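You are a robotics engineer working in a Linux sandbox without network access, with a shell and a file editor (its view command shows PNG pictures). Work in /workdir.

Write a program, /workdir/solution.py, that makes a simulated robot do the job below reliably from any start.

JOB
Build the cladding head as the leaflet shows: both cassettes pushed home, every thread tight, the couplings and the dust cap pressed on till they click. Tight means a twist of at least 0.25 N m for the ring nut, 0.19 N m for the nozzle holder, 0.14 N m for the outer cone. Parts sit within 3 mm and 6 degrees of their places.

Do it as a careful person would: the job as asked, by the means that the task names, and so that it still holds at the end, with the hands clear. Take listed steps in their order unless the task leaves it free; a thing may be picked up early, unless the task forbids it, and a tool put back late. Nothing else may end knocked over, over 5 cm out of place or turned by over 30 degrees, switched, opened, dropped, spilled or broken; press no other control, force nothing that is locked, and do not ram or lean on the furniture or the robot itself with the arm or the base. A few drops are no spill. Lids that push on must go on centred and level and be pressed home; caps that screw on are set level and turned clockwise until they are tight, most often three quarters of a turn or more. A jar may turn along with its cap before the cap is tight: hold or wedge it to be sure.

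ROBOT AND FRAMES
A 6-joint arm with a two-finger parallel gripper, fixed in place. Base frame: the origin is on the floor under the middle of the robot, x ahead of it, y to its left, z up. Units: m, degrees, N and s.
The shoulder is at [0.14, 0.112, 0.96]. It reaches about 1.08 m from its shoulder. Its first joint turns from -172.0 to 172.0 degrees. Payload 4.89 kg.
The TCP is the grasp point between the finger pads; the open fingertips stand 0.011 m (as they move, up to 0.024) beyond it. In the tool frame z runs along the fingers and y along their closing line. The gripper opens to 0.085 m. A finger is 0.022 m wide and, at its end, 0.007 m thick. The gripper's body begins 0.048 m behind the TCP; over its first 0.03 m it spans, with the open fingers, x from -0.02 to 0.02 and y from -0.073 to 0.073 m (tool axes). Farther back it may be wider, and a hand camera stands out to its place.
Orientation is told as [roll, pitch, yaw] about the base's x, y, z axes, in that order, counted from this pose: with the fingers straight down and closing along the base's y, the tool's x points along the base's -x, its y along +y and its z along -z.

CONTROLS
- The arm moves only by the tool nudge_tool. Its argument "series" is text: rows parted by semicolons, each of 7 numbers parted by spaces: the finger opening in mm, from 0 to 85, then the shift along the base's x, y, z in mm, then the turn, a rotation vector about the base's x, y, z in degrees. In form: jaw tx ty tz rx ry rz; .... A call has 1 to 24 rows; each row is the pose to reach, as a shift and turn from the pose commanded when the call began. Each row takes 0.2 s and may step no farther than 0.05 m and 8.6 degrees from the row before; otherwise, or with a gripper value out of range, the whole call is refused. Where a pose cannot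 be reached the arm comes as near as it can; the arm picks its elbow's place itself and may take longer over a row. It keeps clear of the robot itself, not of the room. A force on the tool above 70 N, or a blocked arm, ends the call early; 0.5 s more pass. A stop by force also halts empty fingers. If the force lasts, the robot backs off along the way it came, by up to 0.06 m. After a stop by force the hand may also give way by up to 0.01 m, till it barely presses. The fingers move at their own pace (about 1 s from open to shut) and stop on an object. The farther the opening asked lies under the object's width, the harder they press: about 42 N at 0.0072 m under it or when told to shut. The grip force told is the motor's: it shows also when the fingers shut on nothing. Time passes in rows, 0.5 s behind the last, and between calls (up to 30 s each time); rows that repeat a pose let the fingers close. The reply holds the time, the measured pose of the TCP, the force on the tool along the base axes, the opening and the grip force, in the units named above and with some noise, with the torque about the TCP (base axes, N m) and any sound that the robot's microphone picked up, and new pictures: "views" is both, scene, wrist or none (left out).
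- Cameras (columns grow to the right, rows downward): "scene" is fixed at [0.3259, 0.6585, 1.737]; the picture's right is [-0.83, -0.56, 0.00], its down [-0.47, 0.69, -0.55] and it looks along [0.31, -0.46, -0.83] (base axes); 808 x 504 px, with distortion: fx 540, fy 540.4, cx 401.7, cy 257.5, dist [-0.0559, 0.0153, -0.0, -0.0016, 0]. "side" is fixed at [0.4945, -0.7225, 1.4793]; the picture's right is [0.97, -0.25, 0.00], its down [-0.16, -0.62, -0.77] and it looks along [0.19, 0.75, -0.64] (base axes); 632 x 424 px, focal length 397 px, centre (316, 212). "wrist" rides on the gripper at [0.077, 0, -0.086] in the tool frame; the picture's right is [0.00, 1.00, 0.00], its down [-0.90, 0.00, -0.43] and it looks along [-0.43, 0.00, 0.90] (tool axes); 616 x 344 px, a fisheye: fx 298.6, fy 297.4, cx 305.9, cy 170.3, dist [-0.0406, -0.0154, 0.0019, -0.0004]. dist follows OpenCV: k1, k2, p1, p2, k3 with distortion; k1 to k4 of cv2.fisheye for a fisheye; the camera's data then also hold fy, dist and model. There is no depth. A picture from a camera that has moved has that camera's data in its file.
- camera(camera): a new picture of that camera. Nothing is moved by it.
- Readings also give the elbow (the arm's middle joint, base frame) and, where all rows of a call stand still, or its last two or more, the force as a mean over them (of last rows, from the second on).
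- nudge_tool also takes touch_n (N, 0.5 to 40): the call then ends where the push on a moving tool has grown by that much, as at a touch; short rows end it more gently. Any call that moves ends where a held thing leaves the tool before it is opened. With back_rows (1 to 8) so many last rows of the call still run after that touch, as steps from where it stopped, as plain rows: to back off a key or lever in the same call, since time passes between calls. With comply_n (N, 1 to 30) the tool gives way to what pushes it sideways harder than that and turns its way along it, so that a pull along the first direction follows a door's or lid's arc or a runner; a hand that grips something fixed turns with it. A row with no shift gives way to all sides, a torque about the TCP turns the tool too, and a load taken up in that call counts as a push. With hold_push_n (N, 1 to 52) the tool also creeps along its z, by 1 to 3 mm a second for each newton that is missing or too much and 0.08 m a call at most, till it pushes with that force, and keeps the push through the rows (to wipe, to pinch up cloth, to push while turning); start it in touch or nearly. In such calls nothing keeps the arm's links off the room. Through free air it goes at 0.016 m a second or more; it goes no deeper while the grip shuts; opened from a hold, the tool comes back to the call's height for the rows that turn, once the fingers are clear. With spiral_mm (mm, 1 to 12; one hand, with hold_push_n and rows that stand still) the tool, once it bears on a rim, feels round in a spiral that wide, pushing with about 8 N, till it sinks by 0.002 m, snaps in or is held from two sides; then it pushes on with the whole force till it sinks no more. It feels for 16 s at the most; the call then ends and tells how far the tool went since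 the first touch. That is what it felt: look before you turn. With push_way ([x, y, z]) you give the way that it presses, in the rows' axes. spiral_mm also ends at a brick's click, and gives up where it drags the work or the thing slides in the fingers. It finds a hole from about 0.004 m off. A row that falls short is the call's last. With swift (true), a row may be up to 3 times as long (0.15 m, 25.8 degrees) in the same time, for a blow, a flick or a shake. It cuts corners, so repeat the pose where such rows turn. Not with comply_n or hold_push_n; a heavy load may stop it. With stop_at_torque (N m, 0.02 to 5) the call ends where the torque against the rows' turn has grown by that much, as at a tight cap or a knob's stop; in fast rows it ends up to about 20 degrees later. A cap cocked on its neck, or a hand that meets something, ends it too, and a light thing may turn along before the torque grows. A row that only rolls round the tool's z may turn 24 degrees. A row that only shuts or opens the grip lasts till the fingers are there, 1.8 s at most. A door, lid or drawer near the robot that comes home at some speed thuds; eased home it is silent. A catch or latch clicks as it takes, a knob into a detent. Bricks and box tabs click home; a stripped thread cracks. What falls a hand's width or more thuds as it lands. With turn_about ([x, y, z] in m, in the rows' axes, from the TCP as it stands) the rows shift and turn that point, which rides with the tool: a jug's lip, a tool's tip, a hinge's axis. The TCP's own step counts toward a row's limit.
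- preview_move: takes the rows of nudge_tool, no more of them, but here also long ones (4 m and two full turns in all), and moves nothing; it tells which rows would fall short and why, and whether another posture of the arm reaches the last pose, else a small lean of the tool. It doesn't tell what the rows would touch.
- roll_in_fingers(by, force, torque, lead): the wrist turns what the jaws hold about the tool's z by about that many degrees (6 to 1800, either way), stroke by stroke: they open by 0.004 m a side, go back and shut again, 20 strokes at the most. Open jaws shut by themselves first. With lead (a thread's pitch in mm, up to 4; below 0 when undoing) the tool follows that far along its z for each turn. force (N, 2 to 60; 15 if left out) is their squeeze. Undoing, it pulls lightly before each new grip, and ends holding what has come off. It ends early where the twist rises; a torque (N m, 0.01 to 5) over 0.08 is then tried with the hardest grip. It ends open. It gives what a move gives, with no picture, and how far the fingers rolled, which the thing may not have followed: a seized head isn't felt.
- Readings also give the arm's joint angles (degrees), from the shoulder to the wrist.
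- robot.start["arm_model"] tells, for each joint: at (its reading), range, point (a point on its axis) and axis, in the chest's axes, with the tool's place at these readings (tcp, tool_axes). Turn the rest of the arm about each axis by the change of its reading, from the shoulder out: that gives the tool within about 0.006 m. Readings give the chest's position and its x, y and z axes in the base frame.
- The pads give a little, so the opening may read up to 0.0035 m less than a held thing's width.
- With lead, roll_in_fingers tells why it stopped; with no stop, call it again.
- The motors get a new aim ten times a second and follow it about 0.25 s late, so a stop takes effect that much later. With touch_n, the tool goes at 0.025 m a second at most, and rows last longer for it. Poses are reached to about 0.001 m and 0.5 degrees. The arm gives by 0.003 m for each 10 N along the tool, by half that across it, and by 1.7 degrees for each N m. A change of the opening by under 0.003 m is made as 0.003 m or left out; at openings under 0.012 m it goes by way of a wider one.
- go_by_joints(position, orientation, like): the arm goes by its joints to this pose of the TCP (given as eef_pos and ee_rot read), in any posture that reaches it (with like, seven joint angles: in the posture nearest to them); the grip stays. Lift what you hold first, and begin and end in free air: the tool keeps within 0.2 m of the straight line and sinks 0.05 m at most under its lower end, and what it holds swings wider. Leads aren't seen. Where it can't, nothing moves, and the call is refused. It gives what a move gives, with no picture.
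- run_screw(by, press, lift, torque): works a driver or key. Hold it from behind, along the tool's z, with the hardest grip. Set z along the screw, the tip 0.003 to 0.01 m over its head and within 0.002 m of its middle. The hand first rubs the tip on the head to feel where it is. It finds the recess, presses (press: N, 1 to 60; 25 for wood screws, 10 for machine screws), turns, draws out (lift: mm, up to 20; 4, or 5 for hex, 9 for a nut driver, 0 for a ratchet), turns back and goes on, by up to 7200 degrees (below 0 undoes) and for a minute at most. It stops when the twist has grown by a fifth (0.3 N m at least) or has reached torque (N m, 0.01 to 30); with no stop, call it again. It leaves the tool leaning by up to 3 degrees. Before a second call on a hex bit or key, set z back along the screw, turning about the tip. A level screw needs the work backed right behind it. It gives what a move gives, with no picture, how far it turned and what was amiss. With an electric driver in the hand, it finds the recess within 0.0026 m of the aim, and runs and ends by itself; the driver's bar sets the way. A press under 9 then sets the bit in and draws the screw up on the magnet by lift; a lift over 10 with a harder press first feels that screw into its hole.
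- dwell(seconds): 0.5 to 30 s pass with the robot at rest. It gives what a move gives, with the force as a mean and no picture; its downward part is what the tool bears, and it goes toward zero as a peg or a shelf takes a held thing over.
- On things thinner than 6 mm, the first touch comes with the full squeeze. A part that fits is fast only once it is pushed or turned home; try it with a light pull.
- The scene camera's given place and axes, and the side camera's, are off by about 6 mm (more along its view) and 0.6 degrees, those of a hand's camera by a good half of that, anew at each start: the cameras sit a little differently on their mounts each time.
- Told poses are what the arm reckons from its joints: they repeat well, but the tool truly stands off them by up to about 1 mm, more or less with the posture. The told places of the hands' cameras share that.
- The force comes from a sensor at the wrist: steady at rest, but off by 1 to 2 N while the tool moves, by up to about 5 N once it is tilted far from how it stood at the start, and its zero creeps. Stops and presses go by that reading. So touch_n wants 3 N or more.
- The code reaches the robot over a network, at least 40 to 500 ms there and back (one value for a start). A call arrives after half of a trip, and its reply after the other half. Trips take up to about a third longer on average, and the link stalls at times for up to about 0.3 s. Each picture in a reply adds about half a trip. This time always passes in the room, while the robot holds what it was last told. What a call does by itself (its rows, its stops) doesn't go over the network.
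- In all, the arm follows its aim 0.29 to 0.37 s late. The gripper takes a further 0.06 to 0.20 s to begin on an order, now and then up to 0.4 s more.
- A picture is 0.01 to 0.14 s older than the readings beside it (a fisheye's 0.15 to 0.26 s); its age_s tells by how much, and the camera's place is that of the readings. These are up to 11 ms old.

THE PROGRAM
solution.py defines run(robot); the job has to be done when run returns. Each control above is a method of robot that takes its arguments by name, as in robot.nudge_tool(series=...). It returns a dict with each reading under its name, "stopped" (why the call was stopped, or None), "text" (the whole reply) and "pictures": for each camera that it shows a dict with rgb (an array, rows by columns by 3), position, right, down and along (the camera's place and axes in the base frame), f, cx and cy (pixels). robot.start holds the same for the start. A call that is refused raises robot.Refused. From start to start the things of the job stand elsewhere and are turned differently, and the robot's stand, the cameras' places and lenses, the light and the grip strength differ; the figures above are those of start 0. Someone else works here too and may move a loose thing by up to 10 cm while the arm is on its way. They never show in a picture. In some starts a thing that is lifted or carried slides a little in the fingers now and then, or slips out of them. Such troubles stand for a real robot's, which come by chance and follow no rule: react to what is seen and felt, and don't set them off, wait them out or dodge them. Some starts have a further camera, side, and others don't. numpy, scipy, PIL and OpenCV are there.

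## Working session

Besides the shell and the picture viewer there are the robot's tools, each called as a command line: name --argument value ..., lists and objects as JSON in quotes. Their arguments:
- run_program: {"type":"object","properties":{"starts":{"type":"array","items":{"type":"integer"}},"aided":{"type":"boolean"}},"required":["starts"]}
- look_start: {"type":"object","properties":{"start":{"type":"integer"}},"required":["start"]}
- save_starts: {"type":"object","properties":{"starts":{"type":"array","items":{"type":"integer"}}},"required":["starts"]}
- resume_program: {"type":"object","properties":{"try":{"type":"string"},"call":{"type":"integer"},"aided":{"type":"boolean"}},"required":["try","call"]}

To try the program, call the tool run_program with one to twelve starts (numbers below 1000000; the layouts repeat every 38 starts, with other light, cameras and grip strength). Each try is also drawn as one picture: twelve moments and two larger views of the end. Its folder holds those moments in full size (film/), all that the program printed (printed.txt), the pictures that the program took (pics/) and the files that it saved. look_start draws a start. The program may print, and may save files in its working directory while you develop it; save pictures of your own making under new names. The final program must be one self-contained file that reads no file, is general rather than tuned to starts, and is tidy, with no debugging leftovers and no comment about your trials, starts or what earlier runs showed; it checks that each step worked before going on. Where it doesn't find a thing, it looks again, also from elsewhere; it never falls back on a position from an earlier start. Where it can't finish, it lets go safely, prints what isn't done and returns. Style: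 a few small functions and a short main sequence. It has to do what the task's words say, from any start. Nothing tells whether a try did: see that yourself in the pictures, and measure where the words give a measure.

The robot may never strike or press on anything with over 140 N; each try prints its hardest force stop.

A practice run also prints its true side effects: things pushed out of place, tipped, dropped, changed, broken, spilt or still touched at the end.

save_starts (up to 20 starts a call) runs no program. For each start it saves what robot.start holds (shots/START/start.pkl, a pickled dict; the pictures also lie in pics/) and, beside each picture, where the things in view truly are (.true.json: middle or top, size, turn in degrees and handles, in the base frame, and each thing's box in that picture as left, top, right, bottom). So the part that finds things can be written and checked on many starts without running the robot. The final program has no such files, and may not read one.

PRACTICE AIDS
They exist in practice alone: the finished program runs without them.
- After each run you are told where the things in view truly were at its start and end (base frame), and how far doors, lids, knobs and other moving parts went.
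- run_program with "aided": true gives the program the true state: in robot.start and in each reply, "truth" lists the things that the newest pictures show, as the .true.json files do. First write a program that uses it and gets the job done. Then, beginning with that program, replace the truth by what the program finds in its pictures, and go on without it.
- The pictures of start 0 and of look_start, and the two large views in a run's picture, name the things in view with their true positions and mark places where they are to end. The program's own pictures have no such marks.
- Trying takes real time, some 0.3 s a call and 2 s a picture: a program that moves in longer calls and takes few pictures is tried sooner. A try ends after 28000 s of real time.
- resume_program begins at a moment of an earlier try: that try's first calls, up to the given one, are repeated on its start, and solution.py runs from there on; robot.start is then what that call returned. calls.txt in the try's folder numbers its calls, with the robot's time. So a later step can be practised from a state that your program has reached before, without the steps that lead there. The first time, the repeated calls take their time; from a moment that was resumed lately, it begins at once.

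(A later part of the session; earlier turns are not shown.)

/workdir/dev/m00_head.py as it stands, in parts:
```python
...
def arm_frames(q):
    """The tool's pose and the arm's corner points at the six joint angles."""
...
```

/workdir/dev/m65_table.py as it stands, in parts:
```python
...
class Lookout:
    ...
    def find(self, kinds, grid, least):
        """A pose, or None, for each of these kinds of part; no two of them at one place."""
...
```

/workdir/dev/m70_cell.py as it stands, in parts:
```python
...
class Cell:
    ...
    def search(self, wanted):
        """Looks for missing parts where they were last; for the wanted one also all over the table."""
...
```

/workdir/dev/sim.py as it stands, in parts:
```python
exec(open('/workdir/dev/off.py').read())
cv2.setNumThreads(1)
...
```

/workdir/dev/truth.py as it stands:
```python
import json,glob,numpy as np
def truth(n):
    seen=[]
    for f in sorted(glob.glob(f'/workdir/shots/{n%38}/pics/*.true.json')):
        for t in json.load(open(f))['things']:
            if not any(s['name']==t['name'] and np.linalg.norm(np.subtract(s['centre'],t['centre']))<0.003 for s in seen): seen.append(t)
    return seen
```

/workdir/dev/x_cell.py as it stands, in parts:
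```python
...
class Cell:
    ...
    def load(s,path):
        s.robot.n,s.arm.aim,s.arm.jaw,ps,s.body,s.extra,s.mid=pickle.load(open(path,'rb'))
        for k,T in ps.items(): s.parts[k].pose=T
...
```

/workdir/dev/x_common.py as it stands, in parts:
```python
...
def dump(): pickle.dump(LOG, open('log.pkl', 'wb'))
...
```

```bash
cd /workdir; cat > /tmp/t3.py <<'EOF'
exec(open('/workdir/dev/off.py').read())
import collections
O=pickle.load(open('/workdir/runs/022_start1/prev.pkl','rb')); q0=np.array([-40,10,100,110,90,0.])
C=collections.defaultdict(list)
for q,t in O:
    m=re.search(r'\(row (\d+): ([^;]*);',t)
    if not m: C[t[:40]].append((q,q,t)); continue
    n=int(m.group(1)); C[m.group(2)].append((q0+(q-q0)*n/12,q0+(q-q0)*(n-1)/12,t))
for k,v in C.items():
    print(k,len(v))
    if 'body' in k or len(v)<100:
        for q,qb,t in v[:28]: T,J=arm_frames(q); print('   ',q.round(0),'tcp',T[:3,3].round(0),'wr',J[2].round(0),'kn',J[3].round(0),t[t.find('short by'):][:34])
pickle.dump(dict(C),open('/tmp/C.pkl','wb'))
EOF
python3 /tmp/t3.py
```

```text
joint 6 at its end (1 is at the shoulder) 89
    [  -2.   33.  122.  205.  109. -152.] tcp [698.  36. 892.] wr [461. 122. 962.] kn [ 525.  121. 1039.] short by 0.004 m and 31.0 degrees;
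    [ 68.  53.  83. 139. 147. -87.] tcp [392. 644. 815.] wr [164. 619. 940.] kn [201. 712. 946.] short by 0.025 m and 75.0 degrees;
    [-76. -20. 149. 160.  71. 152.] tcp [ 353. -303.  968.] wr [ 229. -124. 1113.] kn [ 249. -207. 1164.] short by 0.003 m and 27.0 degrees;
    [  35.   -3.  133.  138.   96. -116.] tcp [333. 322. 903.] wr [ 212.  269. 1129.] kn [ 293.  326. 1142.] short by 0.012 m and 64.0 degrees;
    [   1.   -7.  139.  121.   81. -143.] tcp [351. 174. 865.] wr [ 300.  137. 1119.] kn [ 398.  139. 1100.] short by 0.007 m and 45.0 degrees;
    [  43.    9.  145.  179.  131. -115.] tcp [370. 258. 898.] wr [ 141.  259. 1025.] kn [ 207.  322. 1065.] short by 0.009 m and 54.0 degrees;
    [  37.   29.  112.  153.  116. -106.] tcp [519. 379. 834.] wr [ 342.  379. 1027.] kn [ 420.  437. 1048.] short by 0.015 m and 70.0 degrees;
    [  11.   50.   55.   72.   80. -139.] tcp [673. 297. 873.] wr [ 728.  265. 1127.] kn [ 810.  280. 1072.] short by 0.01 m and 52.0 degrees; 
    [  34.  -17.  131.  109.   84. -120.] tcp [229. 306. 957.] wr [ 180.  241. 1206.] kn [ 262.  296. 1196.] short by 0.012 m and 66.0 degrees;
    [   3.    8.  128.   88.   58. -154.] tcp [293. 274. 886.] wr [ 383.  149. 1098.] kn [ 451.  152. 1024.] short by 0.006 m and 39.0 degrees;
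    [   1.   40.   66.   40.   62. -168.] tcp [550. 260. 995.] wr [ 708.  149. 1173.] kn [ 748.  150. 1081.] short by 0.003 m and 21.0 degrees;
    [-89. -30. 134. 111.  86. 140.] tcp [ 214. -294. 1006.] wr [ 196. -166. 1233.] kn [ 198. -265. 1246.] short by 0.004 m and 41.0 degrees;
    [-94.  48.  61.  88.  98. 133.] tcp [ 105. -701.  862.] wr [ 141. -693. 1121.] kn [ 133. -787. 1087.] short by 0.013 m and 54.0 degrees;
    [-94.  29. 105. 164.  84. 142.] tcp [ 169. -709.  902.] wr [ 159. -499. 1059.] kn [ 153. -585. 1109.] short by 0.009 m and 40.0 degrees;
    [  19.   12.  140.  185.  121. -132.] tcp [504. 165. 915.] wr [ 276.  216. 1033.] kn [ 355.  244. 1089.] short by 0.007 m and 45.0 degrees;
    [  32.   18.   97.  112.   88. -110.] tcp [471. 424. 953.] wr [ 402.  371. 1200.] kn [ 487.  423. 1195.] short by 0.019 m and 74.0 degrees;
    [-92.  29. 111. 102. 114. 141.] tcp [  80. -400.  797.] wr [ 177. -461. 1033.] kn [ 175. -539.  971.] short by 0.009 m and 52.0 degrees;
    [-84.  12. 101.  84. 102. 146.] tcp [ 186. -409.  969.] wr [ 239. -430. 1224.] kn [ 248. -518. 1176.] short by 0.006 m and 43.0 degrees;
    [ 54.  15. 133. 150. 139. -94.] tcp [351. 315. 888.] wr [ 140.  336. 1041.] kn [ 199.  417. 1046.] short by 0.01 m and 67.0 degrees; 
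    [  17.    4.  118.  118.   89. -139.] tcp [447. 259. 926.] wr [ 369.  232. 1175.] kn [ 465.  260. 1167.] short by 0.008 m and 46.0 degrees;
    [  36.   20.  102.  121.   89. -107.] tcp [445. 445. 906.] wr [ 370.  387. 1150.] kn [ 451.  445. 1148.] short by 0.021 m and 76.0 degrees;
    [-91.  40.  77.  79. 128. 142.] tcp [  31. -581.  895.] wr [ 178. -624. 1107.] kn [ 176. -702. 1046.] short by 0.009 m and 46.0 degrees;
    [  49.   28.   80.  107.   88. -105.] tcp [385. 600. 975.] wr [ 329.  521. 1218.] kn [ 394.  597. 1217.] short by 0.023 m and 78.0 degrees;
    [  30.    4.  115.  123.   93. -112.] tcp [417. 350. 955.] wr [ 312.  304. 1191.] kn [ 398.  355. 1197.] short by 0.014 m and 69.0 degrees;
    [  36.   15.  123.  139.   96. -106.] tcp [384. 372. 845.] wr [ 284.  329. 1083.] kn [ 364.  387. 1086.] short by 0.014 m and 75.0 degrees;
    [-91.  48.  76. 116.  97. 143.] tcp [ 150. -706.  767.] wr [ 179. -644. 1020.] kn [ 177. -743. 1005.] short by 0.008 m and 42.0 degrees;
    [-59.  -7. 134. 124.  91. 165.] tcp [ 353. -233.  900.] wr [ 310. -156. 1146.] kn [ 361. -241. 1142.] short by 0.003 m and 19.0 degrees;
    [ 52.  35. 103. 143. 115. -91.] tcp [421. 506. 800.] wr [ 269.  479. 1012.] kn [ 331.  557. 1019.] short by 0.022 m and 83.0 degrees;
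every row is in reach 767
the arm would meet the robot's body 44
    [ 60.  42.  94. 142. 147.  68.] tcp [458. 543. 876.] wr [226. 546. 997.] kn [ 276.  632. 1009.] short by 0.017 m and 2.0 degrees; 
    [-111.  -10.  142.  124.   77.   48.] tcp [ 137. -332.  868.] wr [ 108. -252. 1115.] kn [  74. -344. 1101.] short by 0.02 m and 7.0 degrees; n
    [  7.  43.  78. 128. 152. -97.] tcp [802.   7. 962.] wr [ 666.  206. 1063.] kn [ 765.  218. 1075.] short by 0.02 m and 5.0 degrees; n
    [-113.   26.  132.  184.   73.  -28.] tcp [  43. -563.  815.] wr [  52. -359.  979.] kn [  16. -442. 1023.] short by 0.039 m and 3.0 degrees; 
    [-111.  -17.  139.  135.   69.  -53.] tcp [ 137. -413.  960.] wr [ 109. -243. 1157.] kn [  73. -333. 1179.] short by 0.02 m and 2.0 degrees; n
    [-110.   -7.  136.  134.   92. -143.] tcp [  50. -391.  902.] wr [ 100. -281. 1134.] kn [  66. -375. 1143.] short by 0.029 m and 4.0 degrees; 
    [-51.  51. 150. 248.  32. 141.] tcp [544. -59. 848.] wr [283. -63. 863.] kn [ 326. -116.  935.] short by 0.009 m and 2.0 degrees; 
    [-114.    9.  142.  159.   83.  -42.] tcp [  57. -415.  807.] wr [  81. -287. 1033.] kn [  41. -378. 1045.] short by 0.039 m and 3.0 degrees; 
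    [-108.  -14.  126.  118.   95. -130.] tcp [  46. -401.  998.] wr [ 107. -287. 1226.] kn [  76. -381. 1237.] short by 0.017 m and 2.0 degrees; 
    [-116.    8.  137.  141.   52.   69.] tcp [ 152. -454.  859.] wr [  57. -312. 1058.] kn [  13. -402. 1051.] short by 0.032 m and 11.0 degrees;
    [-113.    8.  135.  140.   66.  -75.] tcp [ 128. -437.  839.] wr [  71. -321. 1066.] kn [  32. -413. 1060.] short by 0.016 m and 1.0 degrees; 
    [ 57.  44. 103. 162. 149.  72.] tcp [469. 497. 842.] wr [225. 501. 936.] kn [277. 582. 962.] short by 0.044 m and 4.0 degrees; 
    [-101.   19.  111.  105.  118.  135.] tcp [  -5. -434.  875.] wr [ 106. -456. 1111.] kn [  89. -545. 1069.] short by 0.012 m and 87.0 degrees;
    [-118.   32.   97.   82.   71. -150.] tcp [  51. -478.  846.] wr [ -67. -529. 1074.] kn [ -99. -589. 1000.] short by 0.045 m and 10.0 degrees;
    [-105.   47.  146.  208.   37.  101.] tcp [ 282. -431.  752.] wr [ 132. -251.  867.] kn [ 107. -344.  893.] short by 0.006 m and 3.0 degrees; 
    [-112.  -25.  130.  108.   92.   41.] tcp [  57. -334. 1002.] wr [ 108. -236. 1239.] kn [  70. -329. 1244.] short by 0.024 m and 6.0 degrees; 
    [-108.   11.  142.  133.   69. -124.] tcp [ 185. -332.  782.] wr [ 107. -288. 1028.] kn [  78. -378.  994.] short by 0.005 m and 1.0 degrees; 
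    [-110.   -4.  139.  160.   53.  108.] tcp [ 178. -492.  972.] wr [ 100. -280. 1105.] kn [  69. -365. 1147.] short by 0.025 m and 9.0 degrees; 
    [ -29.   40.  129.  186.  154. -109.] tcp [ 438. -300.  829.] wr [430. -48. 902.] kn [514. -94. 932.] short by 0.021 m and 10.0 degrees;
    [-114.   25.   91.   64.   73.    9.] tcp [  83. -462.  951.] wr [ -30. -544. 1173.] kn [ -55. -600. 1094.] short by 0.026 m and 6.0 degrees; 
    [   2.   19.  138.  181.  149. -117.] tcp [498. -61. 924.] wr [350. 142. 999.] kn [ 441.  144. 1040.] short by 0.006 m and 2.0 degrees; 
    [-67.  65. 132. 263. 122.  14.] tcp [ 261. -456.  770.] wr [ 288. -195.  765.] kn [ 304. -234.  856.] short by 0.046 m and 8.0 degrees; 
    [-113.   23.   89.   95.   90.    1.] tcp [ -35. -563.  943.] wr [ -26. -539. 1203.] kn [ -64. -627. 1174.] short by 0.044 m and 4.0 degrees; 
    [ 36. -24. 139. 117.  89. 137.] tcp [216. 284. 945.] wr [ 131.  217. 1184.] kn [ 212.  276. 1187.] short by 0.017 m and 2.0 degrees; 
    [  4.  36.  93. 146. 148.  63.] tcp [749. -26. 962.] wr [ 603.  170. 1056.] kn [ 698.  176. 1085.] short by 0.013 m and 3.0 degrees; 
    [-116.   -5.  131.   95.   40.   41.] tcp [ 222. -398.  969.] wr [  57. -311. 1154.] kn [  20. -388. 1102.] short by 0.033 m and 14.0 degrees;
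    [  20.   -6.  136.   88.   42. -141.] tcp [160. 370. 942.] wr [ 254.  212. 1128.] kn [ 323.  237. 1060.] short by 0.04 m and 245.0 degrees;
    [-116.   39.   91.   91.   78.   15.] tcp [   4. -529.  793.] wr [ -71. -568. 1041.] kn [-105. -639.  979.] short by 0.012 m and 2.0 degrees; 
```

```bash
cd /workdir/dev; ls -la; wc -l m*.py; cat mkd.sh mkf.sh; cat m00_head.py m10_arm.py
```

```text
total 248
drwxr-xr-x 3 agent agent  4096 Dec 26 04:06 .
drwxr-xr-x 8 agent agent  4096 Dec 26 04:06 ..
-rw-r--r-- 1 agent agent   256 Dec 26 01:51 M0.npy
-rw-r--r-- 1 agent agent  3052 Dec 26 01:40 ba0.py
-rw-r--r-- 1 agent agent  3949 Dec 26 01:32 base0.py
-rw-r--r-- 1 agent agent  6278 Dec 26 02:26 bodies.pkl
-rw-r--r-- 1 agent agent  2714 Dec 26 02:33 cal.pkl
-rw-r--r-- 1 agent agent  1420 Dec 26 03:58 cstat.py
-rw-r--r-- 1 agent agent   485 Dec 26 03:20 e1.py
-rw-r--r-- 1 agent agent   115 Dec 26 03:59 e2.py
-rw-r--r-- 1 agent agent   879 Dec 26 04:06 e3.py
-rw-r--r-- 1 agent agent  4139 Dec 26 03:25 m00_head.py
-rw-r--r-- 1 agent agent  3687 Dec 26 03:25 m10_arm.py
-rw-r--r-- 1 agent agent  4746 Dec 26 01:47 m20_mesh.py
-rw-r--r-- 1 agent agent  5797 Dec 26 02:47 m30_view.py
-rw-r--r-- 1 agent agent  7247 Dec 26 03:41 m40_parts.py
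-rw-r--r-- 1 agent agent 12024 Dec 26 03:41 m50_plan.py
-rw-r--r-- 1 agent agent  2520 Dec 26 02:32 m60_find.py
-rw-r--r-- 1 agent agent 12998 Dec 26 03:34 m65_table.py
-rw-r--r-- 1 agent agent 12422 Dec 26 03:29 m70_cell.py
-rw-r--r-- 1 agent agent 18330 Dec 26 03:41 m80_job.py
-rwxr-xr-x 1 agent agent   160 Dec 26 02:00 mk.sh
-rwxr-xr-x 1 agent agent   337 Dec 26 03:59 mkd.sh
-rwxr-xr-x 1 agent agent   124 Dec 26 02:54 mkf.sh
-rw-r--r-- 1 agent agent  2823 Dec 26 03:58 off.py
drwxr-xr-x 2 agent agent  4096 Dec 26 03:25 old
-rw-r--r-- 1 agent agent   394 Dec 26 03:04 sheet.py
-rw-r--r-- 1 agent agent  2361 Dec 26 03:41 sim.py
-rw-r--r-- 1 agent agent  3227 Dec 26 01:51 tools.py
-rw-r--r-- 1 agent agent   331 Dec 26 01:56 truth.py
-rw-r--r-- 1 agent agent  2137 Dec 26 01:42 x1.py
-rw-r--r-- 1 agent agent  1557 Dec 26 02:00 x2.py
-rw-r--r-- 1 agent agent  2946 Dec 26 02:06 x3.py
-rw-r--r-- 1 agent agent  3135 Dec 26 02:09 x4.py
-rw-r--r-- 1 agent agent   830 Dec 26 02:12 x5.py
-rw-r--r-- 1 agent agent   682 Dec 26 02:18 x6.py
-rw-r--r-- 1 agent agent  3114 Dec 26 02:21 x7.py
-rw-r--r-- 1 agent agent  1169 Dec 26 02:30 x8.py
-rw-r--r-- 1 agent agent  6815 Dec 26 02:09 x_cell.py
-rw-r--r-- 1 agent agent  2518 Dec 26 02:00 x_common.py
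-rw-r--r-- 1 agent agent  4760 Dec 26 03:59 x_debug.py
-rw-r--r-- 1 agent agent  4756 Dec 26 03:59 x_patches.py
  131 m00_head.py
   77 m10_arm.py
  100 m20_mesh.py
  116 m30_view.py
  127 m40_parts.py
  245 m50_plan.py
   47 m60_find.py
  220 m65_table.py
  217 m70_cell.py
  419 m80_job.py
 1699 total
#!/bin/bash
# debug build; arguments: python list of the part numbers to install (or None), extra files to append
cd /workdir/dev; O=${1:-None}; shift
(cat m[0-9]*.py; sed '/^exec(open/d' x_debug.py | sed "s#^ONLY = None#ONLY = $O#"; cat x_patches.py "$@") > ../solution.py; python3 -m py_compile ../solution.py && rm -rf ../__pycache__
#!/bin/bash
cd /workdir/dev; cat m[0-9]*.py > ../solution.py; python3 -m py_compile ../solution.py && rm -rf ../__pycache__
"""Builds the cladding head in the order of its leaflet.

Lengths are in millimetres, angles in degrees, poses are 4x4 matrices in the base frame.
"""
import itertools
import re
from collections import namedtuple
from contextlib import suppress

import cv2
import numpy as np
from numpy.linalg import inv, norm
from scipy.ndimage import gaussian_filter1d
from scipy.optimize import linear_sum_assignment
from scipy.spatial import cKDTree
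from scipy.spatial.transform import Rotation

X, Y, Z = np.eye(3)


class Trouble(Exception):
    """A step did not work out."""


# ---------------------------------------------------------------- geometry

def unit(v):
    v = np.asarray(v, float)
    return v / (norm(v, axis=-1, keepdims=True) + 1e-12)


def pose(place=(0, 0, 0), axes=np.eye(3)):
    T = np.eye(4)
    T[:3, :3], T[:3, 3] = axes, place
    return T


def shift(x=0., y=0., z=0.):
    return pose((x, y, z))


def turn(vector):
    return pose(axes=Rotation.from_rotvec(np.asarray(vector, float), degrees=True).as_matrix())


def turn_of(T):
    return Rotation.from_matrix(T[:3, :3]).as_rotvec(degrees=True)


def carry(T, points):
    return np.asarray(points) @ T[:3, :3].T + T[:3, 3]


def nudged(T, step):
    """T after a small shift and turn, both in its own axes."""
    return T @ pose(step[:3]) @ turn(step[3:6])


def between(A, B, share):
    """The pose at this share of the straight way from A to B."""
    T = turn(share * turn_of(B @ inv(A))) @ A
    T[:3, 3] = A[:3, 3] + share * (B[:3, 3] - A[:3, 3])
    return T


def angle_between(a, b):
    return np.degrees(np.arccos(np.clip(unit(a) @ unit(b), -1, 1)))


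def heading_of(v):
    return np.degrees(np.arctan2(v[1], v[0]))


def wrapped(angle, period=360):
    return (angle + period / 2) % period - period / 2


DOWN = turn(180 * Y)


def tool_at(place, heading, lean=0.):
    """Tool pose with the fingers down, then leaning towards the heading, the camera behind them."""
    return pose(place) @ turn(heading * Z) @ turn(-lean * Y) @ DOWN


# ---------------------------------------------------------------- kinematics

SHOULDER = np.array([60., 0, 960])
UPPER_ARM, FOREARM, SIDESTEP, WRIST_LINK, HAND_LINK = 425., 392., 134., 100., 242.
JOINT_RANGE = np.array([[-165, 165], [-90, 107], [14, 158], [-60, 267], [22, 158], [-171, 171]])


def arm_frames(q):
    """The tool's pose and the arm's corner points at the six joint angles."""
    out, side = turn(q[0] * Z)[:3, :2].T

    def ray(angle):
        return out * np.sin(np.radians(angle)) + Z * np.cos(np.radians(angle))

    pitch = q[1] + q[2] - q[3]
    elbow = SHOULDER + UPPER_ARM * ray(q[1])
    fore = elbow + FOREARM * ray(q[1] + q[2])
    wrist = fore + SIDESTEP * side
    knuckle = wrist + WRIST_LINK * ray(pitch + 90)
    T = turn(q[0] * Z) @ turn(pitch * Y) @ turn((90 - q[4]) * X) @ DOWN @ turn(q[5] * Z)
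    T[:3, 3] = knuckle + HAND_LINK * T[:3, 2]
    return T, np.array([elbow, fore, wrist, knuckle])


def joints_for(T, spare=0.):
    """Joint angles for a tool pose, elbow up; None if it is out of reach or near a joint's end."""
    x_axis, z_axis = T[:3, 0], T[:3, 2]
    knuckle = T[:3, 3] - HAND_LINK * z_axis - SHOULDER
    span = np.hypot(*knuckle[:2])
    if span < 2 * SIDESTEP:
        return None
    base = np.arctan2(knuckle[1], knuckle[0]) - np.arcsin(SIDESTEP / span)
    out, side = np.array([np.cos(base), np.sin(base), 0]), np.array([-np.sin(base), np.cos(base), 0])
    link = unit(np.cross(z_axis, side))
    wrist = knuckle - WRIST_LINK * link
    r, z = wrist @ out, wrist[2]
    bend = (r * r + z * z - UPPER_ARM ** 2 - FOREARM ** 2) / (2 * UPPER_ARM * FOREARM)
    if abs(bend) >= 1:
        return None
    elbow = np.arccos(bend)
    upper = np.arctan2(r, z) - np.arctan2(FOREARM * np.sin(elbow), UPPER_ARM + FOREARM * bend)
    pitch = np.arctan2(-link[2], link @ out)
    roll = np.arctan2(x_axis @ np.cross(link, z_axis), -x_axis @ link)
    q = np.degrees([base, upper, elbow, upper + elbow - pitch, np.arccos(z_axis @ side), roll])
    inside = (q > JOINT_RANGE[:, 0] + spare) & (q < JOINT_RANGE[:, 1] - spare)
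    return q if inside.all() else None


# ---------------------------------------------------------------- moving the arm

class Arm:
    """Sends rows to the robot and keeps its last readings."""

    def __init__(self, robot):
        self.robot, self.jaw, self.clicked = robot, 85., False
        self.note(robot.start, moved_itself=True)

    def note(self, reply, moved_itself=False):
        axes = Rotation.from_euler("xyz", reply["ee_rot"], degrees=True).as_matrix()
        self.reply = reply
        self.pose = pose(1000 * np.array(reply["eef_pos"]), axes) @ DOWN
        self.joints = np.delete(reply["joint angles"], 2)
        self.force = np.array(reply["wrist_force"])
        self.gap = 1000 * reply["finger_gap"]
        self.clicked |= bool(re.search("heard:.*(snap|click)", reply.get("text", "")))
        if moved_itself:
            self.aim = self.pose
        return reply

    def follow(self, poses, jaw=None, views="none", **options):
        """Runs through the poses; True unless something stopped the arm on the way."""
        self.jaw = self.jaw if jaw is None else float(np.clip(jaw, 0, 85))
        poses = list(poses)
        while poses:
            steps = [np.r_[T[:3, 3] - self.aim[:3, 3], turn_of(T @ inv(self.aim))] for T in poses[:24]]
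            count = 1
            while count < len(steps) and norm(steps[count][3:] - steps[count - 1][3:]) < 8.5:
                count += 1
            rows = "; ".join(" ".join(f"{v:.3f}" for v in (self.jaw, *step)) for step in steps[:count])
            self.aim, poses = poses[count - 1], poses[count:]
            reply = self.robot.nudge_tool(series=rows, views="none" if poses else views, **options)
            cut_short = bool(reply["stopped"]) or "out of reach" in reply["text"]
            at_rest = count > 2 and np.allclose(steps[count - 3], steps[count - 1])
            self.note(reply, cut_short or at_rest or "hold_push_n" in options or "comply_n" in options)
            if cut_short:
                return False
        return True

    def line(self, goal, step=40., rest=0, **options):
        """Goes straight to the goal, by rows of at most this many millimetres."""
        far = max(norm(goal[:3, 3] - self.aim[:3, 3]) / step, norm(turn_of(goal @ inv(self.aim))) / 8)
        shares = np.linspace(0, 1, int(np.ceil(far)) + 1)[1:] if far else [1.]
        return self.follow([between(self.aim, goal, s) for s in shares] + [goal] * rest, **options)

    def sweep(self, stations, rest=0, **options):
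        """Goes through the joint postures, evenly in the joints."""
        return self.follow(swept_poses(stations) + [arm_frames(stations[-1])[0]] * rest, **options)

    def set_jaw(self, jaw, rest=1, **options):
        return self.follow([self.aim] * rest, jaw, **options)

    def feel_for_hole(self, way, force):
        return self.follow([self.aim] * 4, hold_push_n=force, spiral_mm=3.5, push_way=list(way))

    def roll(self, **options):
        return self.note(self.robot.roll_in_fingers(**options), moved_itself=True)

    def holds(self):
        """Whether something keeps the fingers from closing as far as they were told."""
        return self.gap > self.jaw + 2


def swept_poses(stations):
    """Tool poses along the joint postures, no farther apart than a row may be."""
    poses = []
    for a, b in zip(stations, stations[1:]):
        for count in itertools.count(max(1, int(np.abs(b - a).max() / 8))):
            leg = [arm_frames(a + s * (b - a))[0] for s in np.linspace(0, 1, count + 1)]
            if all(norm(B[:3, 3] - A[:3, 3]) < 44 and norm(turn_of(B @ inv(A))) < 7.6
                   for A, B in zip(leg, leg[1:])):
                break
        poses += leg[1:]
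    return poses
```

```bash
cd /workdir/dev; cat m20_mesh.py m30_view.py
```

```text
# ---------------------------------------------------------------- meshes

def lathe(colour, *outline, at=np.eye(4), sides=36):
    """A turned piece from its (radius, height) outline, given from the bottom outwards and up."""
    r, z = np.array(outline, float).T
    around = np.exp(2j * np.pi * np.arange(sides) / sides) * (1 + 3.3 / sides ** 2)
    flat = r[:, None] * around
    return carry(at, np.stack([flat.real, flat.imag, z[:, None] + 0 * flat.real], -1)), colour


def prism(colour, corners, low, high, at=np.eye(4)):
    """An upright piece over a convex anticlockwise polygon."""
    rim = np.array(corners, float)
    hub = 0 * rim + rim.mean(0)
    rings = [np.c_[ring, np.full(len(rim), z)] for ring, z in ((hub, low), (rim, low), (rim, high), (hub, high))]
    return carry(at, rings), colour


def block(colour, xs, ys, zs, at=np.eye(4)):
    (x0, x1), (y0, y1) = sorted(xs), sorted(ys)
    return prism(colour, [(x0, y0), (x1, y0), (x1, y1), (x0, y1)], *sorted(zs), at)


def disc(colour, radius, at, rise=0.05):
    """A round mark on a face, such as a hole."""
    return lathe(colour, (radius, 0), (radius, rise), (0, rise), at=at)


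def ring(colour, bore, radius, height):
    return lathe(colour, (bore, 0), (radius, 0), (radius, height), (bore, height), (bore, 0))


class Shape:
    """Flat faces with colours, points along their edges, and points all over them."""

    def __init__(self, *pieces, spacing=1.5):
        faces, colours, edges = [], [], []
        for grid, colour in pieces:
            beside = np.roll(grid, -1, 1)
            quads = np.stack([grid[:-1], beside[:-1], beside[1:], grid[1:]], 2)
            normals = face_normals(quads)
            rims = np.stack([grid[:-1], beside[:-1], normals, np.roll(normals, 1, 0)], 2)
            seams = np.stack([grid[:-1], grid[1:], normals, np.roll(normals, 1, 1)], 2)
            edges += [rims[0 if np.allclose(grid[0], grid[-1]) else 1:].reshape(-1, 4, 3), seams.reshape(-1, 4, 3)]
            faces.append(quads.reshape(-1, 4, 3))
            colours += [colour] * len(faces[-1])
        self.faces, self.colours = np.concatenate(faces), np.array(colours)
        self.normals = face_normals(self.faces)
        self.sample_edges(np.concatenate(edges), spacing)
        self.skin = skin_points(self.faces, 2 * spacing)
        corners = self.faces.reshape(-1, 3)
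        self.centre = (corners.min(0) + corners.max(0)) / 2
        self.radius = norm(corners - self.centre, axis=1).max()

    def sample_edges(self, edges, spacing):
        length = norm(edges[:, 1] - edges[:, 0], axis=1)
        fold = (edges[:, 2] * edges[:, 3]).sum(1)
        counts = np.where((length > 0.3) & (fold < 0.9999), np.ceil(length / spacing), 0).astype(int)
        which = np.repeat(np.arange(len(edges)), counts)
        share = (np.concatenate([np.arange(n) for n in counts]) + 0.5) / counts[which]
        along = (edges[:, 1] - edges[:, 0])[which]
        self.edge_points = edges[which, 0] + share[:, None] * along
        self.edge_steps = along / counts[which, None]
        self.edge_normals, self.edge_sharp = edges[which, 2:], fold[which] < 0.5

    def fronts(self, eye):
        return ((eye - self.faces[:, 0]) * self.normals).sum(1) > 0

    def hides(self, eye, points):
        """Which of the points lie behind this shape, seen from the eye (all in its own frame)."""
        front = self.fronts(eye)
        quads, normals = self.faces[front] - eye, self.normals[front]
        rays = points - eye
        rays = (rays - 0.8 * unit(rays)).astype(np.float32)
        hit = rays @ normals.T.astype(np.float32) < (quads[:, 0] * normals).sum(1)
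        for corner in range(4):
            hit &= rays @ np.cross(quads[:, corner - 1], quads[:, corner]).T.astype(np.float32) <= 0
        return hit.any(1)

    def outline(self, eye):
        """Numbers of the edge points that show from the eye."""
        facing = np.einsum("nk,njk->nj", unit(eye - self.edge_points), self.edge_normals)
        shown = np.flatnonzero((facing.prod(1) < 0) | (self.edge_sharp & (facing.min(1) > 0)))
        return shown[~self.hides(eye, self.edge_points[shown])]


def face_normals(quads):
    return unit(np.cross(quads[..., 2, :] - quads[..., 0, :], quads[..., 3, :] - quads[..., 1, :]))


def skin_points(faces, spacing):
    points = []
    for a, b, c, d in faces:
        u, v = (np.linspace(0, 1, int(max(norm(p - q), norm(r - s)) / spacing) + 2)[:, None]
                for p, q, r, s in ((a, b, c, d), (a, d, b, c)))
        points.append(((a + u * (b - a)) * (1 - v[:, None]) + (d + u * (c - d)) * v[:, None]).reshape(-1, 3))
    points = np.concatenate(points)
    return points[np.unique(np.round(points / spacing * 1.3), axis=0, return_index=True)[1]]


# ---------------------------------------------------------------- pictures

NOMINAL_MOUNT = shift(77, 0, -86) @ turn(-25.5 * Y) @ turn(90 * Z)
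WIDE_REACHES = (8, 6, 4, 3, 2, 1.5, 1, 1)


class View:
    """A picture of the hand's fisheye camera with the tool pose and the opening it was taken at."""

    def __init__(self, picture, tool, gap, mount):
        self.rgb = np.asarray(picture["rgb"], np.float32)
        self.focal = np.array([picture["f"], picture["fy"]])
        self.middle = np.array([picture["cx"], picture["cy"]])
        self.bend = np.r_[np.array(picture["dist"])[3::-1], 1]
        self.size = np.array(self.rgb.shape[1::-1])
        self.tool, self.hand = tool, (hand_shape(gap), tool)
        self.remount(mount)

    def remount(self, mount):
        self.pose = self.tool @ mount
        self.eye = self.pose[:3, 3]

    def project(self, points):
        local = (np.asarray(points) - self.eye) @ self.pose[:3, :3]
        off = np.hypot(local[..., 0], local[..., 1]) + 1e-9
        angle = np.minimum(np.arctan2(off, local[..., 2]), 1.5)
        return self.middle + self.focal * local[..., :2] * (angle * np.polyval(self.bend, angle ** 2) / off)[..., None]

    def rays(self, pixels):
        flat = (np.asarray(pixels) - self.middle) / self.focal
        angle = off = norm(flat, axis=-1, keepdims=True) + 1e-9
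        for _ in range(6):
            angle = off / np.polyval(self.bend, angle ** 2)
        return np.concatenate([flat / off * np.sin(angle), np.cos(angle)], -1) @ self.pose[:3, :3].T

    def on_level(self, pixels, height):
        rays = self.rays(pixels)
        return self.eye + rays * (height - self.eye[2]) / np.minimum(rays[..., 2:], -1e-3)

    def shows(self, pixels, border=4):
        inside = ((pixels > border) & (pixels < self.size - 1 - border)).all(-1)
        return inside & (norm(pixels - self.middle, axis=-1) < self.size[0] / 2 - 12 - border)


def sample(image, pixels, how=cv2.INTER_CUBIC):
    return cv2.remap(image, pixels.astype(np.float32), None, how, borderMode=cv2.BORDER_REPLICATE)


def edge_terms(shape, T, view, reach, others=()):
    """Searches the picture across each visible edge of a shape at the pose T.

    Gives, for each edge point: its place, the pixels that it moves across the edge for each
    millimetre, the pixels from it to the edge in the picture, its length and that edge's strength.
    """
    shown = shape.outline(carry(inv(T), view.eye))
    points = carry(T, shape.edge_points[shown])
    keep = view.shows(view.project(points))
    for other, place in others:
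        back = inv(place)
        keep[keep] = ~other.hides(carry(back, view.eye), carry(back, points[keep]))
    shown, points = shown[keep], points[keep]
    if not len(points):
        return np.zeros((0, 3)), np.zeros((0, 3)), *np.zeros((3, 0))
    pixels = view.project(points)
    slopes = np.stack([view.project(points + 0.05 * axis) - pixels for axis in (X, Y, Z)], -1) / 0.05
    along = np.einsum("njk,nk->nj", slopes, shape.edge_steps[shown] @ T[:3, :3].T)
    across = unit(along[:, ::-1] * (1, -1))
    offsets = np.arange(-np.ceil(2 * reach) - 2, np.ceil(2 * reach) + 2.1, 0.5)
    lines = pixels[:, None] + offsets[:, None] * across[:, None]
    profile = sum(sample(view.rgb, lines + s * unit(along)[:, None]) for s in (-0.8, 0.8)) / 2
    strength = 2 * norm(gaussian_filter1d(profile, 1.2, axis=1, order=1), axis=-1)
    peak = (strength[:, 1:-1] >= strength[:, :-2]) & (strength[:, 1:-1] >= strength[:, 2:])
    best = 1 + np.argmax(peak * np.sqrt(strength[:, 1:-1]) * np.exp(-0.5 * (offsets[1:-1] / reach) ** 2), axis=1)
    before, top, after = (strength[np.arange(len(best)), best + k] for k in (-1, 0, 1))
    found = offsets[best] + 0.25 * np.clip((after - before) / (2 * top - before - after + 1e-6), -1, 1)
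    return points, np.einsum("nj,njk->nk", across, slopes), found, norm(along, axis=1), top


def robust_step(rows, found, length, strength, reach, firmness, step):
    """The change of a step that best brings the edges to where they were found, ignoring strays."""
    trust, change = np.minimum(length, 4) / 4 * np.clip((strength - 3) / 20, 0, 1), 0 * step
    for width in (0.9, 0.63, 0.45):
        weighted = rows.T * trust / (1 + ((found - rows @ change) / (width * reach)) ** 2) ** 2
        change = np.linalg.solve(weighted @ rows + firmness, weighted @ found - firmness @ step)
    return change


def motion_rows(points, slopes, frame):
    """How far edge points move in the picture for a shift and a turn in the frame's axes."""
    axes = frame[:3, :3]
    return np.c_[slopes @ axes, np.radians(np.cross(points - frame[:3, 3], slopes) @ axes)]


def fit(shape, T, views, slack, frame=None, others=(), reaches=(4, 3, 2, 1.5, 1, 1)):
    """Moves a pose till the shape's edges lie on those in the pictures.

    slack tells how far it is likely to be off along and about the axes of the frame.
    """
    frame = pose(carry(T, shape.centre)) if frame is None else frame
    firmness = np.diag(1 / np.maximum(slack, 1e-3) ** 2)
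    inner, step = inv(frame) @ T, np.zeros(6)
    for reach in reaches:
        moved = nudged(frame, step)
        points, slopes, found, length, strength = map(np.concatenate, zip(
            *(edge_terms(shape, moved @ inner, view, reach, others) for view in views)))
        rows = motion_rows(points, slopes, pose(moved[:3, 3], frame[:3, :3]))
        step += robust_step(rows, found, length, strength, reach, firmness, step)
    return nudged(frame, step) @ inner


def edge_match(shape, T, view, others=()):
    """The share of a shape's visible edges that the picture bears out."""
    _, _, found, length, strength = edge_terms(shape, T, view, 1, others)
    return (length * (abs(found) < 0.9) * (strength > 6)).sum() / (length.sum() + 10)
```

```bash
cd /workdir/dev; cat m40_parts.py
```

```text
# ---------------------------------------------------------------- the parts

TABLE = 740.
STEEL, DARK, WHITE, YELLOW, ORANGE, RED, GREEN, BLUE, BROWN, BRASS, COPPER, GLASS, CLOTH = range(13)
PORTS = {RED: shift(20, 62, 66), BLUE: shift(-20, 62, 66), GREEN: shift(0, -62, 66)}
SLOTS = {YELLOW: 18.55, ORANGE: 42.55}
SOCKETS = [turn(a * Z) @ shift(51.5, 0, 27.5) @ turn(-15 * Y) for a in (45, -45, 135, -135)]


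def body_shape(plate):
    face = shift(-38, 0, 0) @ turn(-90 * Y)
    return Shape(block(DARK, (-38, 38), (-82, 82), (10, 66)),
                 lathe(STEEL, (12, 66), (12, 108), (0, 108)),
                 block(STEEL, (-8.5, 8.5), (-8.5, 8.5), (108, 128)),
                 lathe(STEEL, (7.8, 128), (7.8, 168), (0, 168)),
                 *(lathe(colour, (11.55, 0), (11.55, .1), (4.75, .1), (4.75, 0), at=T) for colour, T in PORTS.items()),
                 *(block(DARK, (z + .25, z + 12.65), (-20.4, 20.4), (0, .05), face) for z in SLOTS.values()),
                 *[block(STEEL, (-52, 52), (-104, 104), (0, 10))] * plate, spacing=1.5 + plate)


def cassette_shape(colour):
    return Shape(prism(colour, [(0, -20), (56, -20), (58.2, -17.8), (58.2, 17.8), (56, 20), (0, 20)], .5, 12.4),
                 block(colour, (-4.4, 0), (-24.7, 24.7), (0, 15)), block(colour, (-27, -4.4), (-6.9, 6.9), (1, 15)),
                 disc(GLASS, 15.7, shift(38.2, 0, 12.4)))


def coupling_shape(colour):
    return Shape(lathe(STEEL, (0, 0), (3.2, 0), (4, .8), (4, 14)),
                 lathe(colour, (4, 14), (7, 14), (7.9, 14.9), (7.9, 33.1), (7, 34), (4.5, 34)),
                 lathe(STEEL, (4.5, 34), (4.5, 40.2), (3.7, 41), (0, 41)))


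def carrier_shape():
    arm = [(19, -11), (50, -11)] + [(56 + 12.6 * np.cos(a), 12.6 * np.sin(a)) for a in np.linspace(-1.8, 1.8, 17)]
    return Shape(lathe(STEEL, (0, 0), (22.1, 0), (22.1, 24.4), (0, 24.4)),
                 block(CLOTH, (-8.7, 8.7), (-8.7, 8.7), (24.4, 24.45)),
                 *(prism(STEEL, arm + [(50, 11), (19, 11)], 0, 10, turn(a * Z)) for a in (45, -45, 135, -135)),
                 *(lathe(STEEL, (9, -18), (9, 0), (4.4, 0), (4.4, -14), (0, -14), at=T, sides=24) for T in SOCKETS))


BODY, BODY_AND_PLATE = body_shape(0), body_shape(1)
RACK_HOLES = [(x, y, 20) for x in (-23, 23) for y in (-69, -23, 23, 69)]
RACK_SHAPE = Shape(block(DARK, (-46, 46), (-92, 92), (0, 20)), *(disc(DARK, 5.6, pose(p)) for p in RACK_HOLES), spacing=2.5)
LEAFLET = Shape(prism(WHITE, [(0, 0), (150, 0), (150, 260)], -212, 212, turn(90 * X)), spacing=4)
JET_SHAPE = Shape(lathe(COPPER, (0, 0), (3.2, 0), (3.8, .6), (3.8, 15), (7.1, 16.7), (7.1, 28.8), (3.1, 28.8), (3.1, 40.5),
                        (1.7, 47.5), (0, 47.5)))
INNER_SHAPE = Shape(lathe(BRASS, (0, 0), (4, 0), (4, 6), (7.5, 8), (8, 10.4), (8, 15.5), (2, 36.5), (0, 36.5)))
HOLDER_SHAPE = Shape(lathe(BRASS, (0, 0), (17, 0), (17, 20), (10, 20), (10, 28), (5.6, 28), (5.6, 18), (0, 18)))
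OUTER_SHAPE = Shape(lathe(COPPER, (0, 10), (10.3, 10), (10.3, 0), (15, 0), (15, 10.5), (8, 29.6), (5.6, 29.6), (5.6, 36.8),
                          (3.9, 36.8), (3.9, 30), (0, 30)))
CAP_SHAPE = Shape(lathe(RED, (0, 0), (9.1, 0), (9.9, .9), (9.9, 13.1), (9.1, 14), (0, 14)))


def patch_points(xs, zs):
    return np.array([(x, 0, z) for x in np.linspace(*xs, 9 if xs[0] < xs[1] else 1) for z in np.arange(zs[0], zs[1] + .1, .5)])


class Kind:
    """A sort of part: its shape, where the pads may take it, and how it may rest on the table.

    The pads close along its y on a band between two heights, and keep above its floor. It looks the
    same after a turn by its period (0: any). Its tilts are those at which it comes to rest, the
    handiest one first. It can be fitted by a hand at one of its leans.
    """

    def __init__(self, name, colour, shape, width, band, floor=1.5, period=0, tilts=(0,), leans=range(0, 71, 5),
                 span=(0, 0)):
        self.name, self.colour, self.shape = name, colour, shape
        self.floor, self.period, self.tilts, self.leans = floor, period, tilts, leans
        self.grips = [(twist, width, patch_points(span, band), [(-X, 7.2)] * (period == 360))
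                      for twist in ((0, 45) if period == 90 else (0,))]
        self.rests = [self.grounded(turn(tilt * Y)) for tilt in tilts]

    def spare_grips(self, standing):
        """Grips that are good enough to move it: a cassette by its sides, a lying part by its ends."""
        if self.period == 360:
            return [(0, 40, patch_points((8, 30), (2, 12)), [(X, 3)])]
        middle = self.shape.centre + np.array([(x, y, 0) for x in np.arange(-3, 3.1, .5) for y in (-2, 0, 2)])
        return [] if standing else [(twist, 2 * self.shape.centre[2], middle, []) for twist in (90, -90)]

    def middle(self, T):
        return carry(T, self.shape.centre)

    def lift(self, T):
        """How far above the table its lowest point is."""
        return carry(T, self.shape.faces)[..., 2].min() - TABLE

    def grounded(self, T):
        return shift(z=-self.lift(T)) @ T

    def resting_tilt(self, T):
        return min(self.tilts, key=lambda tilt: abs(tilt - angle_between(T[:3, 2], Z)))

    def settled(self, T):
        """The resting pose that it falls into when it is let go at T."""
        tilt = self.resting_tilt(T)
        rest = turn(heading_of(T[:3, 2] if tilt % 180 else np.cross(T[:3, 1], Z)) * Z) @ turn(tilt * Y)
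        return self.grounded(pose(self.middle(T) - self.middle(rest)) @ rest)

    def righting_tilts(self, tilt):
        """Tilts at which to let go of it so that it comes to rest at the next handier tilt."""
        handier = max((other for other in self.tilts if self.tilts[0] <= other < tilt), default=None)
        return () if handier is None else (55, 65) if tilt - handier == 180 else (handier, handier + 12)


def ring_kind(name, colour, bore, radius, height, **more):
    return Kind(name, colour, Shape(ring(colour, bore, radius, height)), 2 * radius, (1, height - .5), **more)


RACK = Kind("rack", DARK, RACK_SHAPE, 92, (2, 19), period=180)
LENS, WINDOW = (Kind(name, colour, cassette_shape(colour), 13.8, (2, 14), period=360, tilts=(0, 180), span=(-26, -7))
                for name, colour in (("lens cassette", YELLOW), ("window cassette", ORANGE)))
COUPLINGS = [Kind(name + " coupling", colour, coupling_shape(colour), 15.8, (15, 33), 11, tilts=(90, 0, 180))
             for name, colour in (("red", RED), ("blue", BLUE), ("green", GREEN))]
INSULATOR = ring_kind("insulator ring", WHITE, 12.5, 26, 10)
JACKET = ring_kind("cooling jacket", BLUE, 12.5, 28, 22)
SPACER = ring_kind("spacer ring", DARK, 12.5, 23, 10)
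CARRIER = Kind("jet carrier", STEEL, carrier_shape(), 44.2, (11, 24), 11.5, period=90)
DIFFUSER = ring_kind("gas diffuser", BROWN, 8.6, 18, 10)
NUT = ring_kind("ring nut", STEEL, 8.7, 21, 14, leans=(0,))
HOLDER = Kind("nozzle holder", BRASS, HOLDER_SHAPE, 34, (2, 19), 3, tilts=(0, 90, 180), leans=(0,))
INNER = Kind("inner cone", BRASS, INNER_SHAPE, 16, (9, 15.5), 7.5, tilts=(0, 106))
OUTER = Kind("outer cone", COPPER, OUTER_SHAPE, 30, (1, 10.5), tilts=(0, 110), leans=(0,))
JET = Kind("powder jet", COPPER, JET_SHAPE, 14.2, (17.5, 28.5), 16.5, tilts=(90, 0))
CAP = Kind("dust cap", RED, CAP_SHAPE, 19.8, (2, 13), -1, tilts=(0, 90, 180))
```

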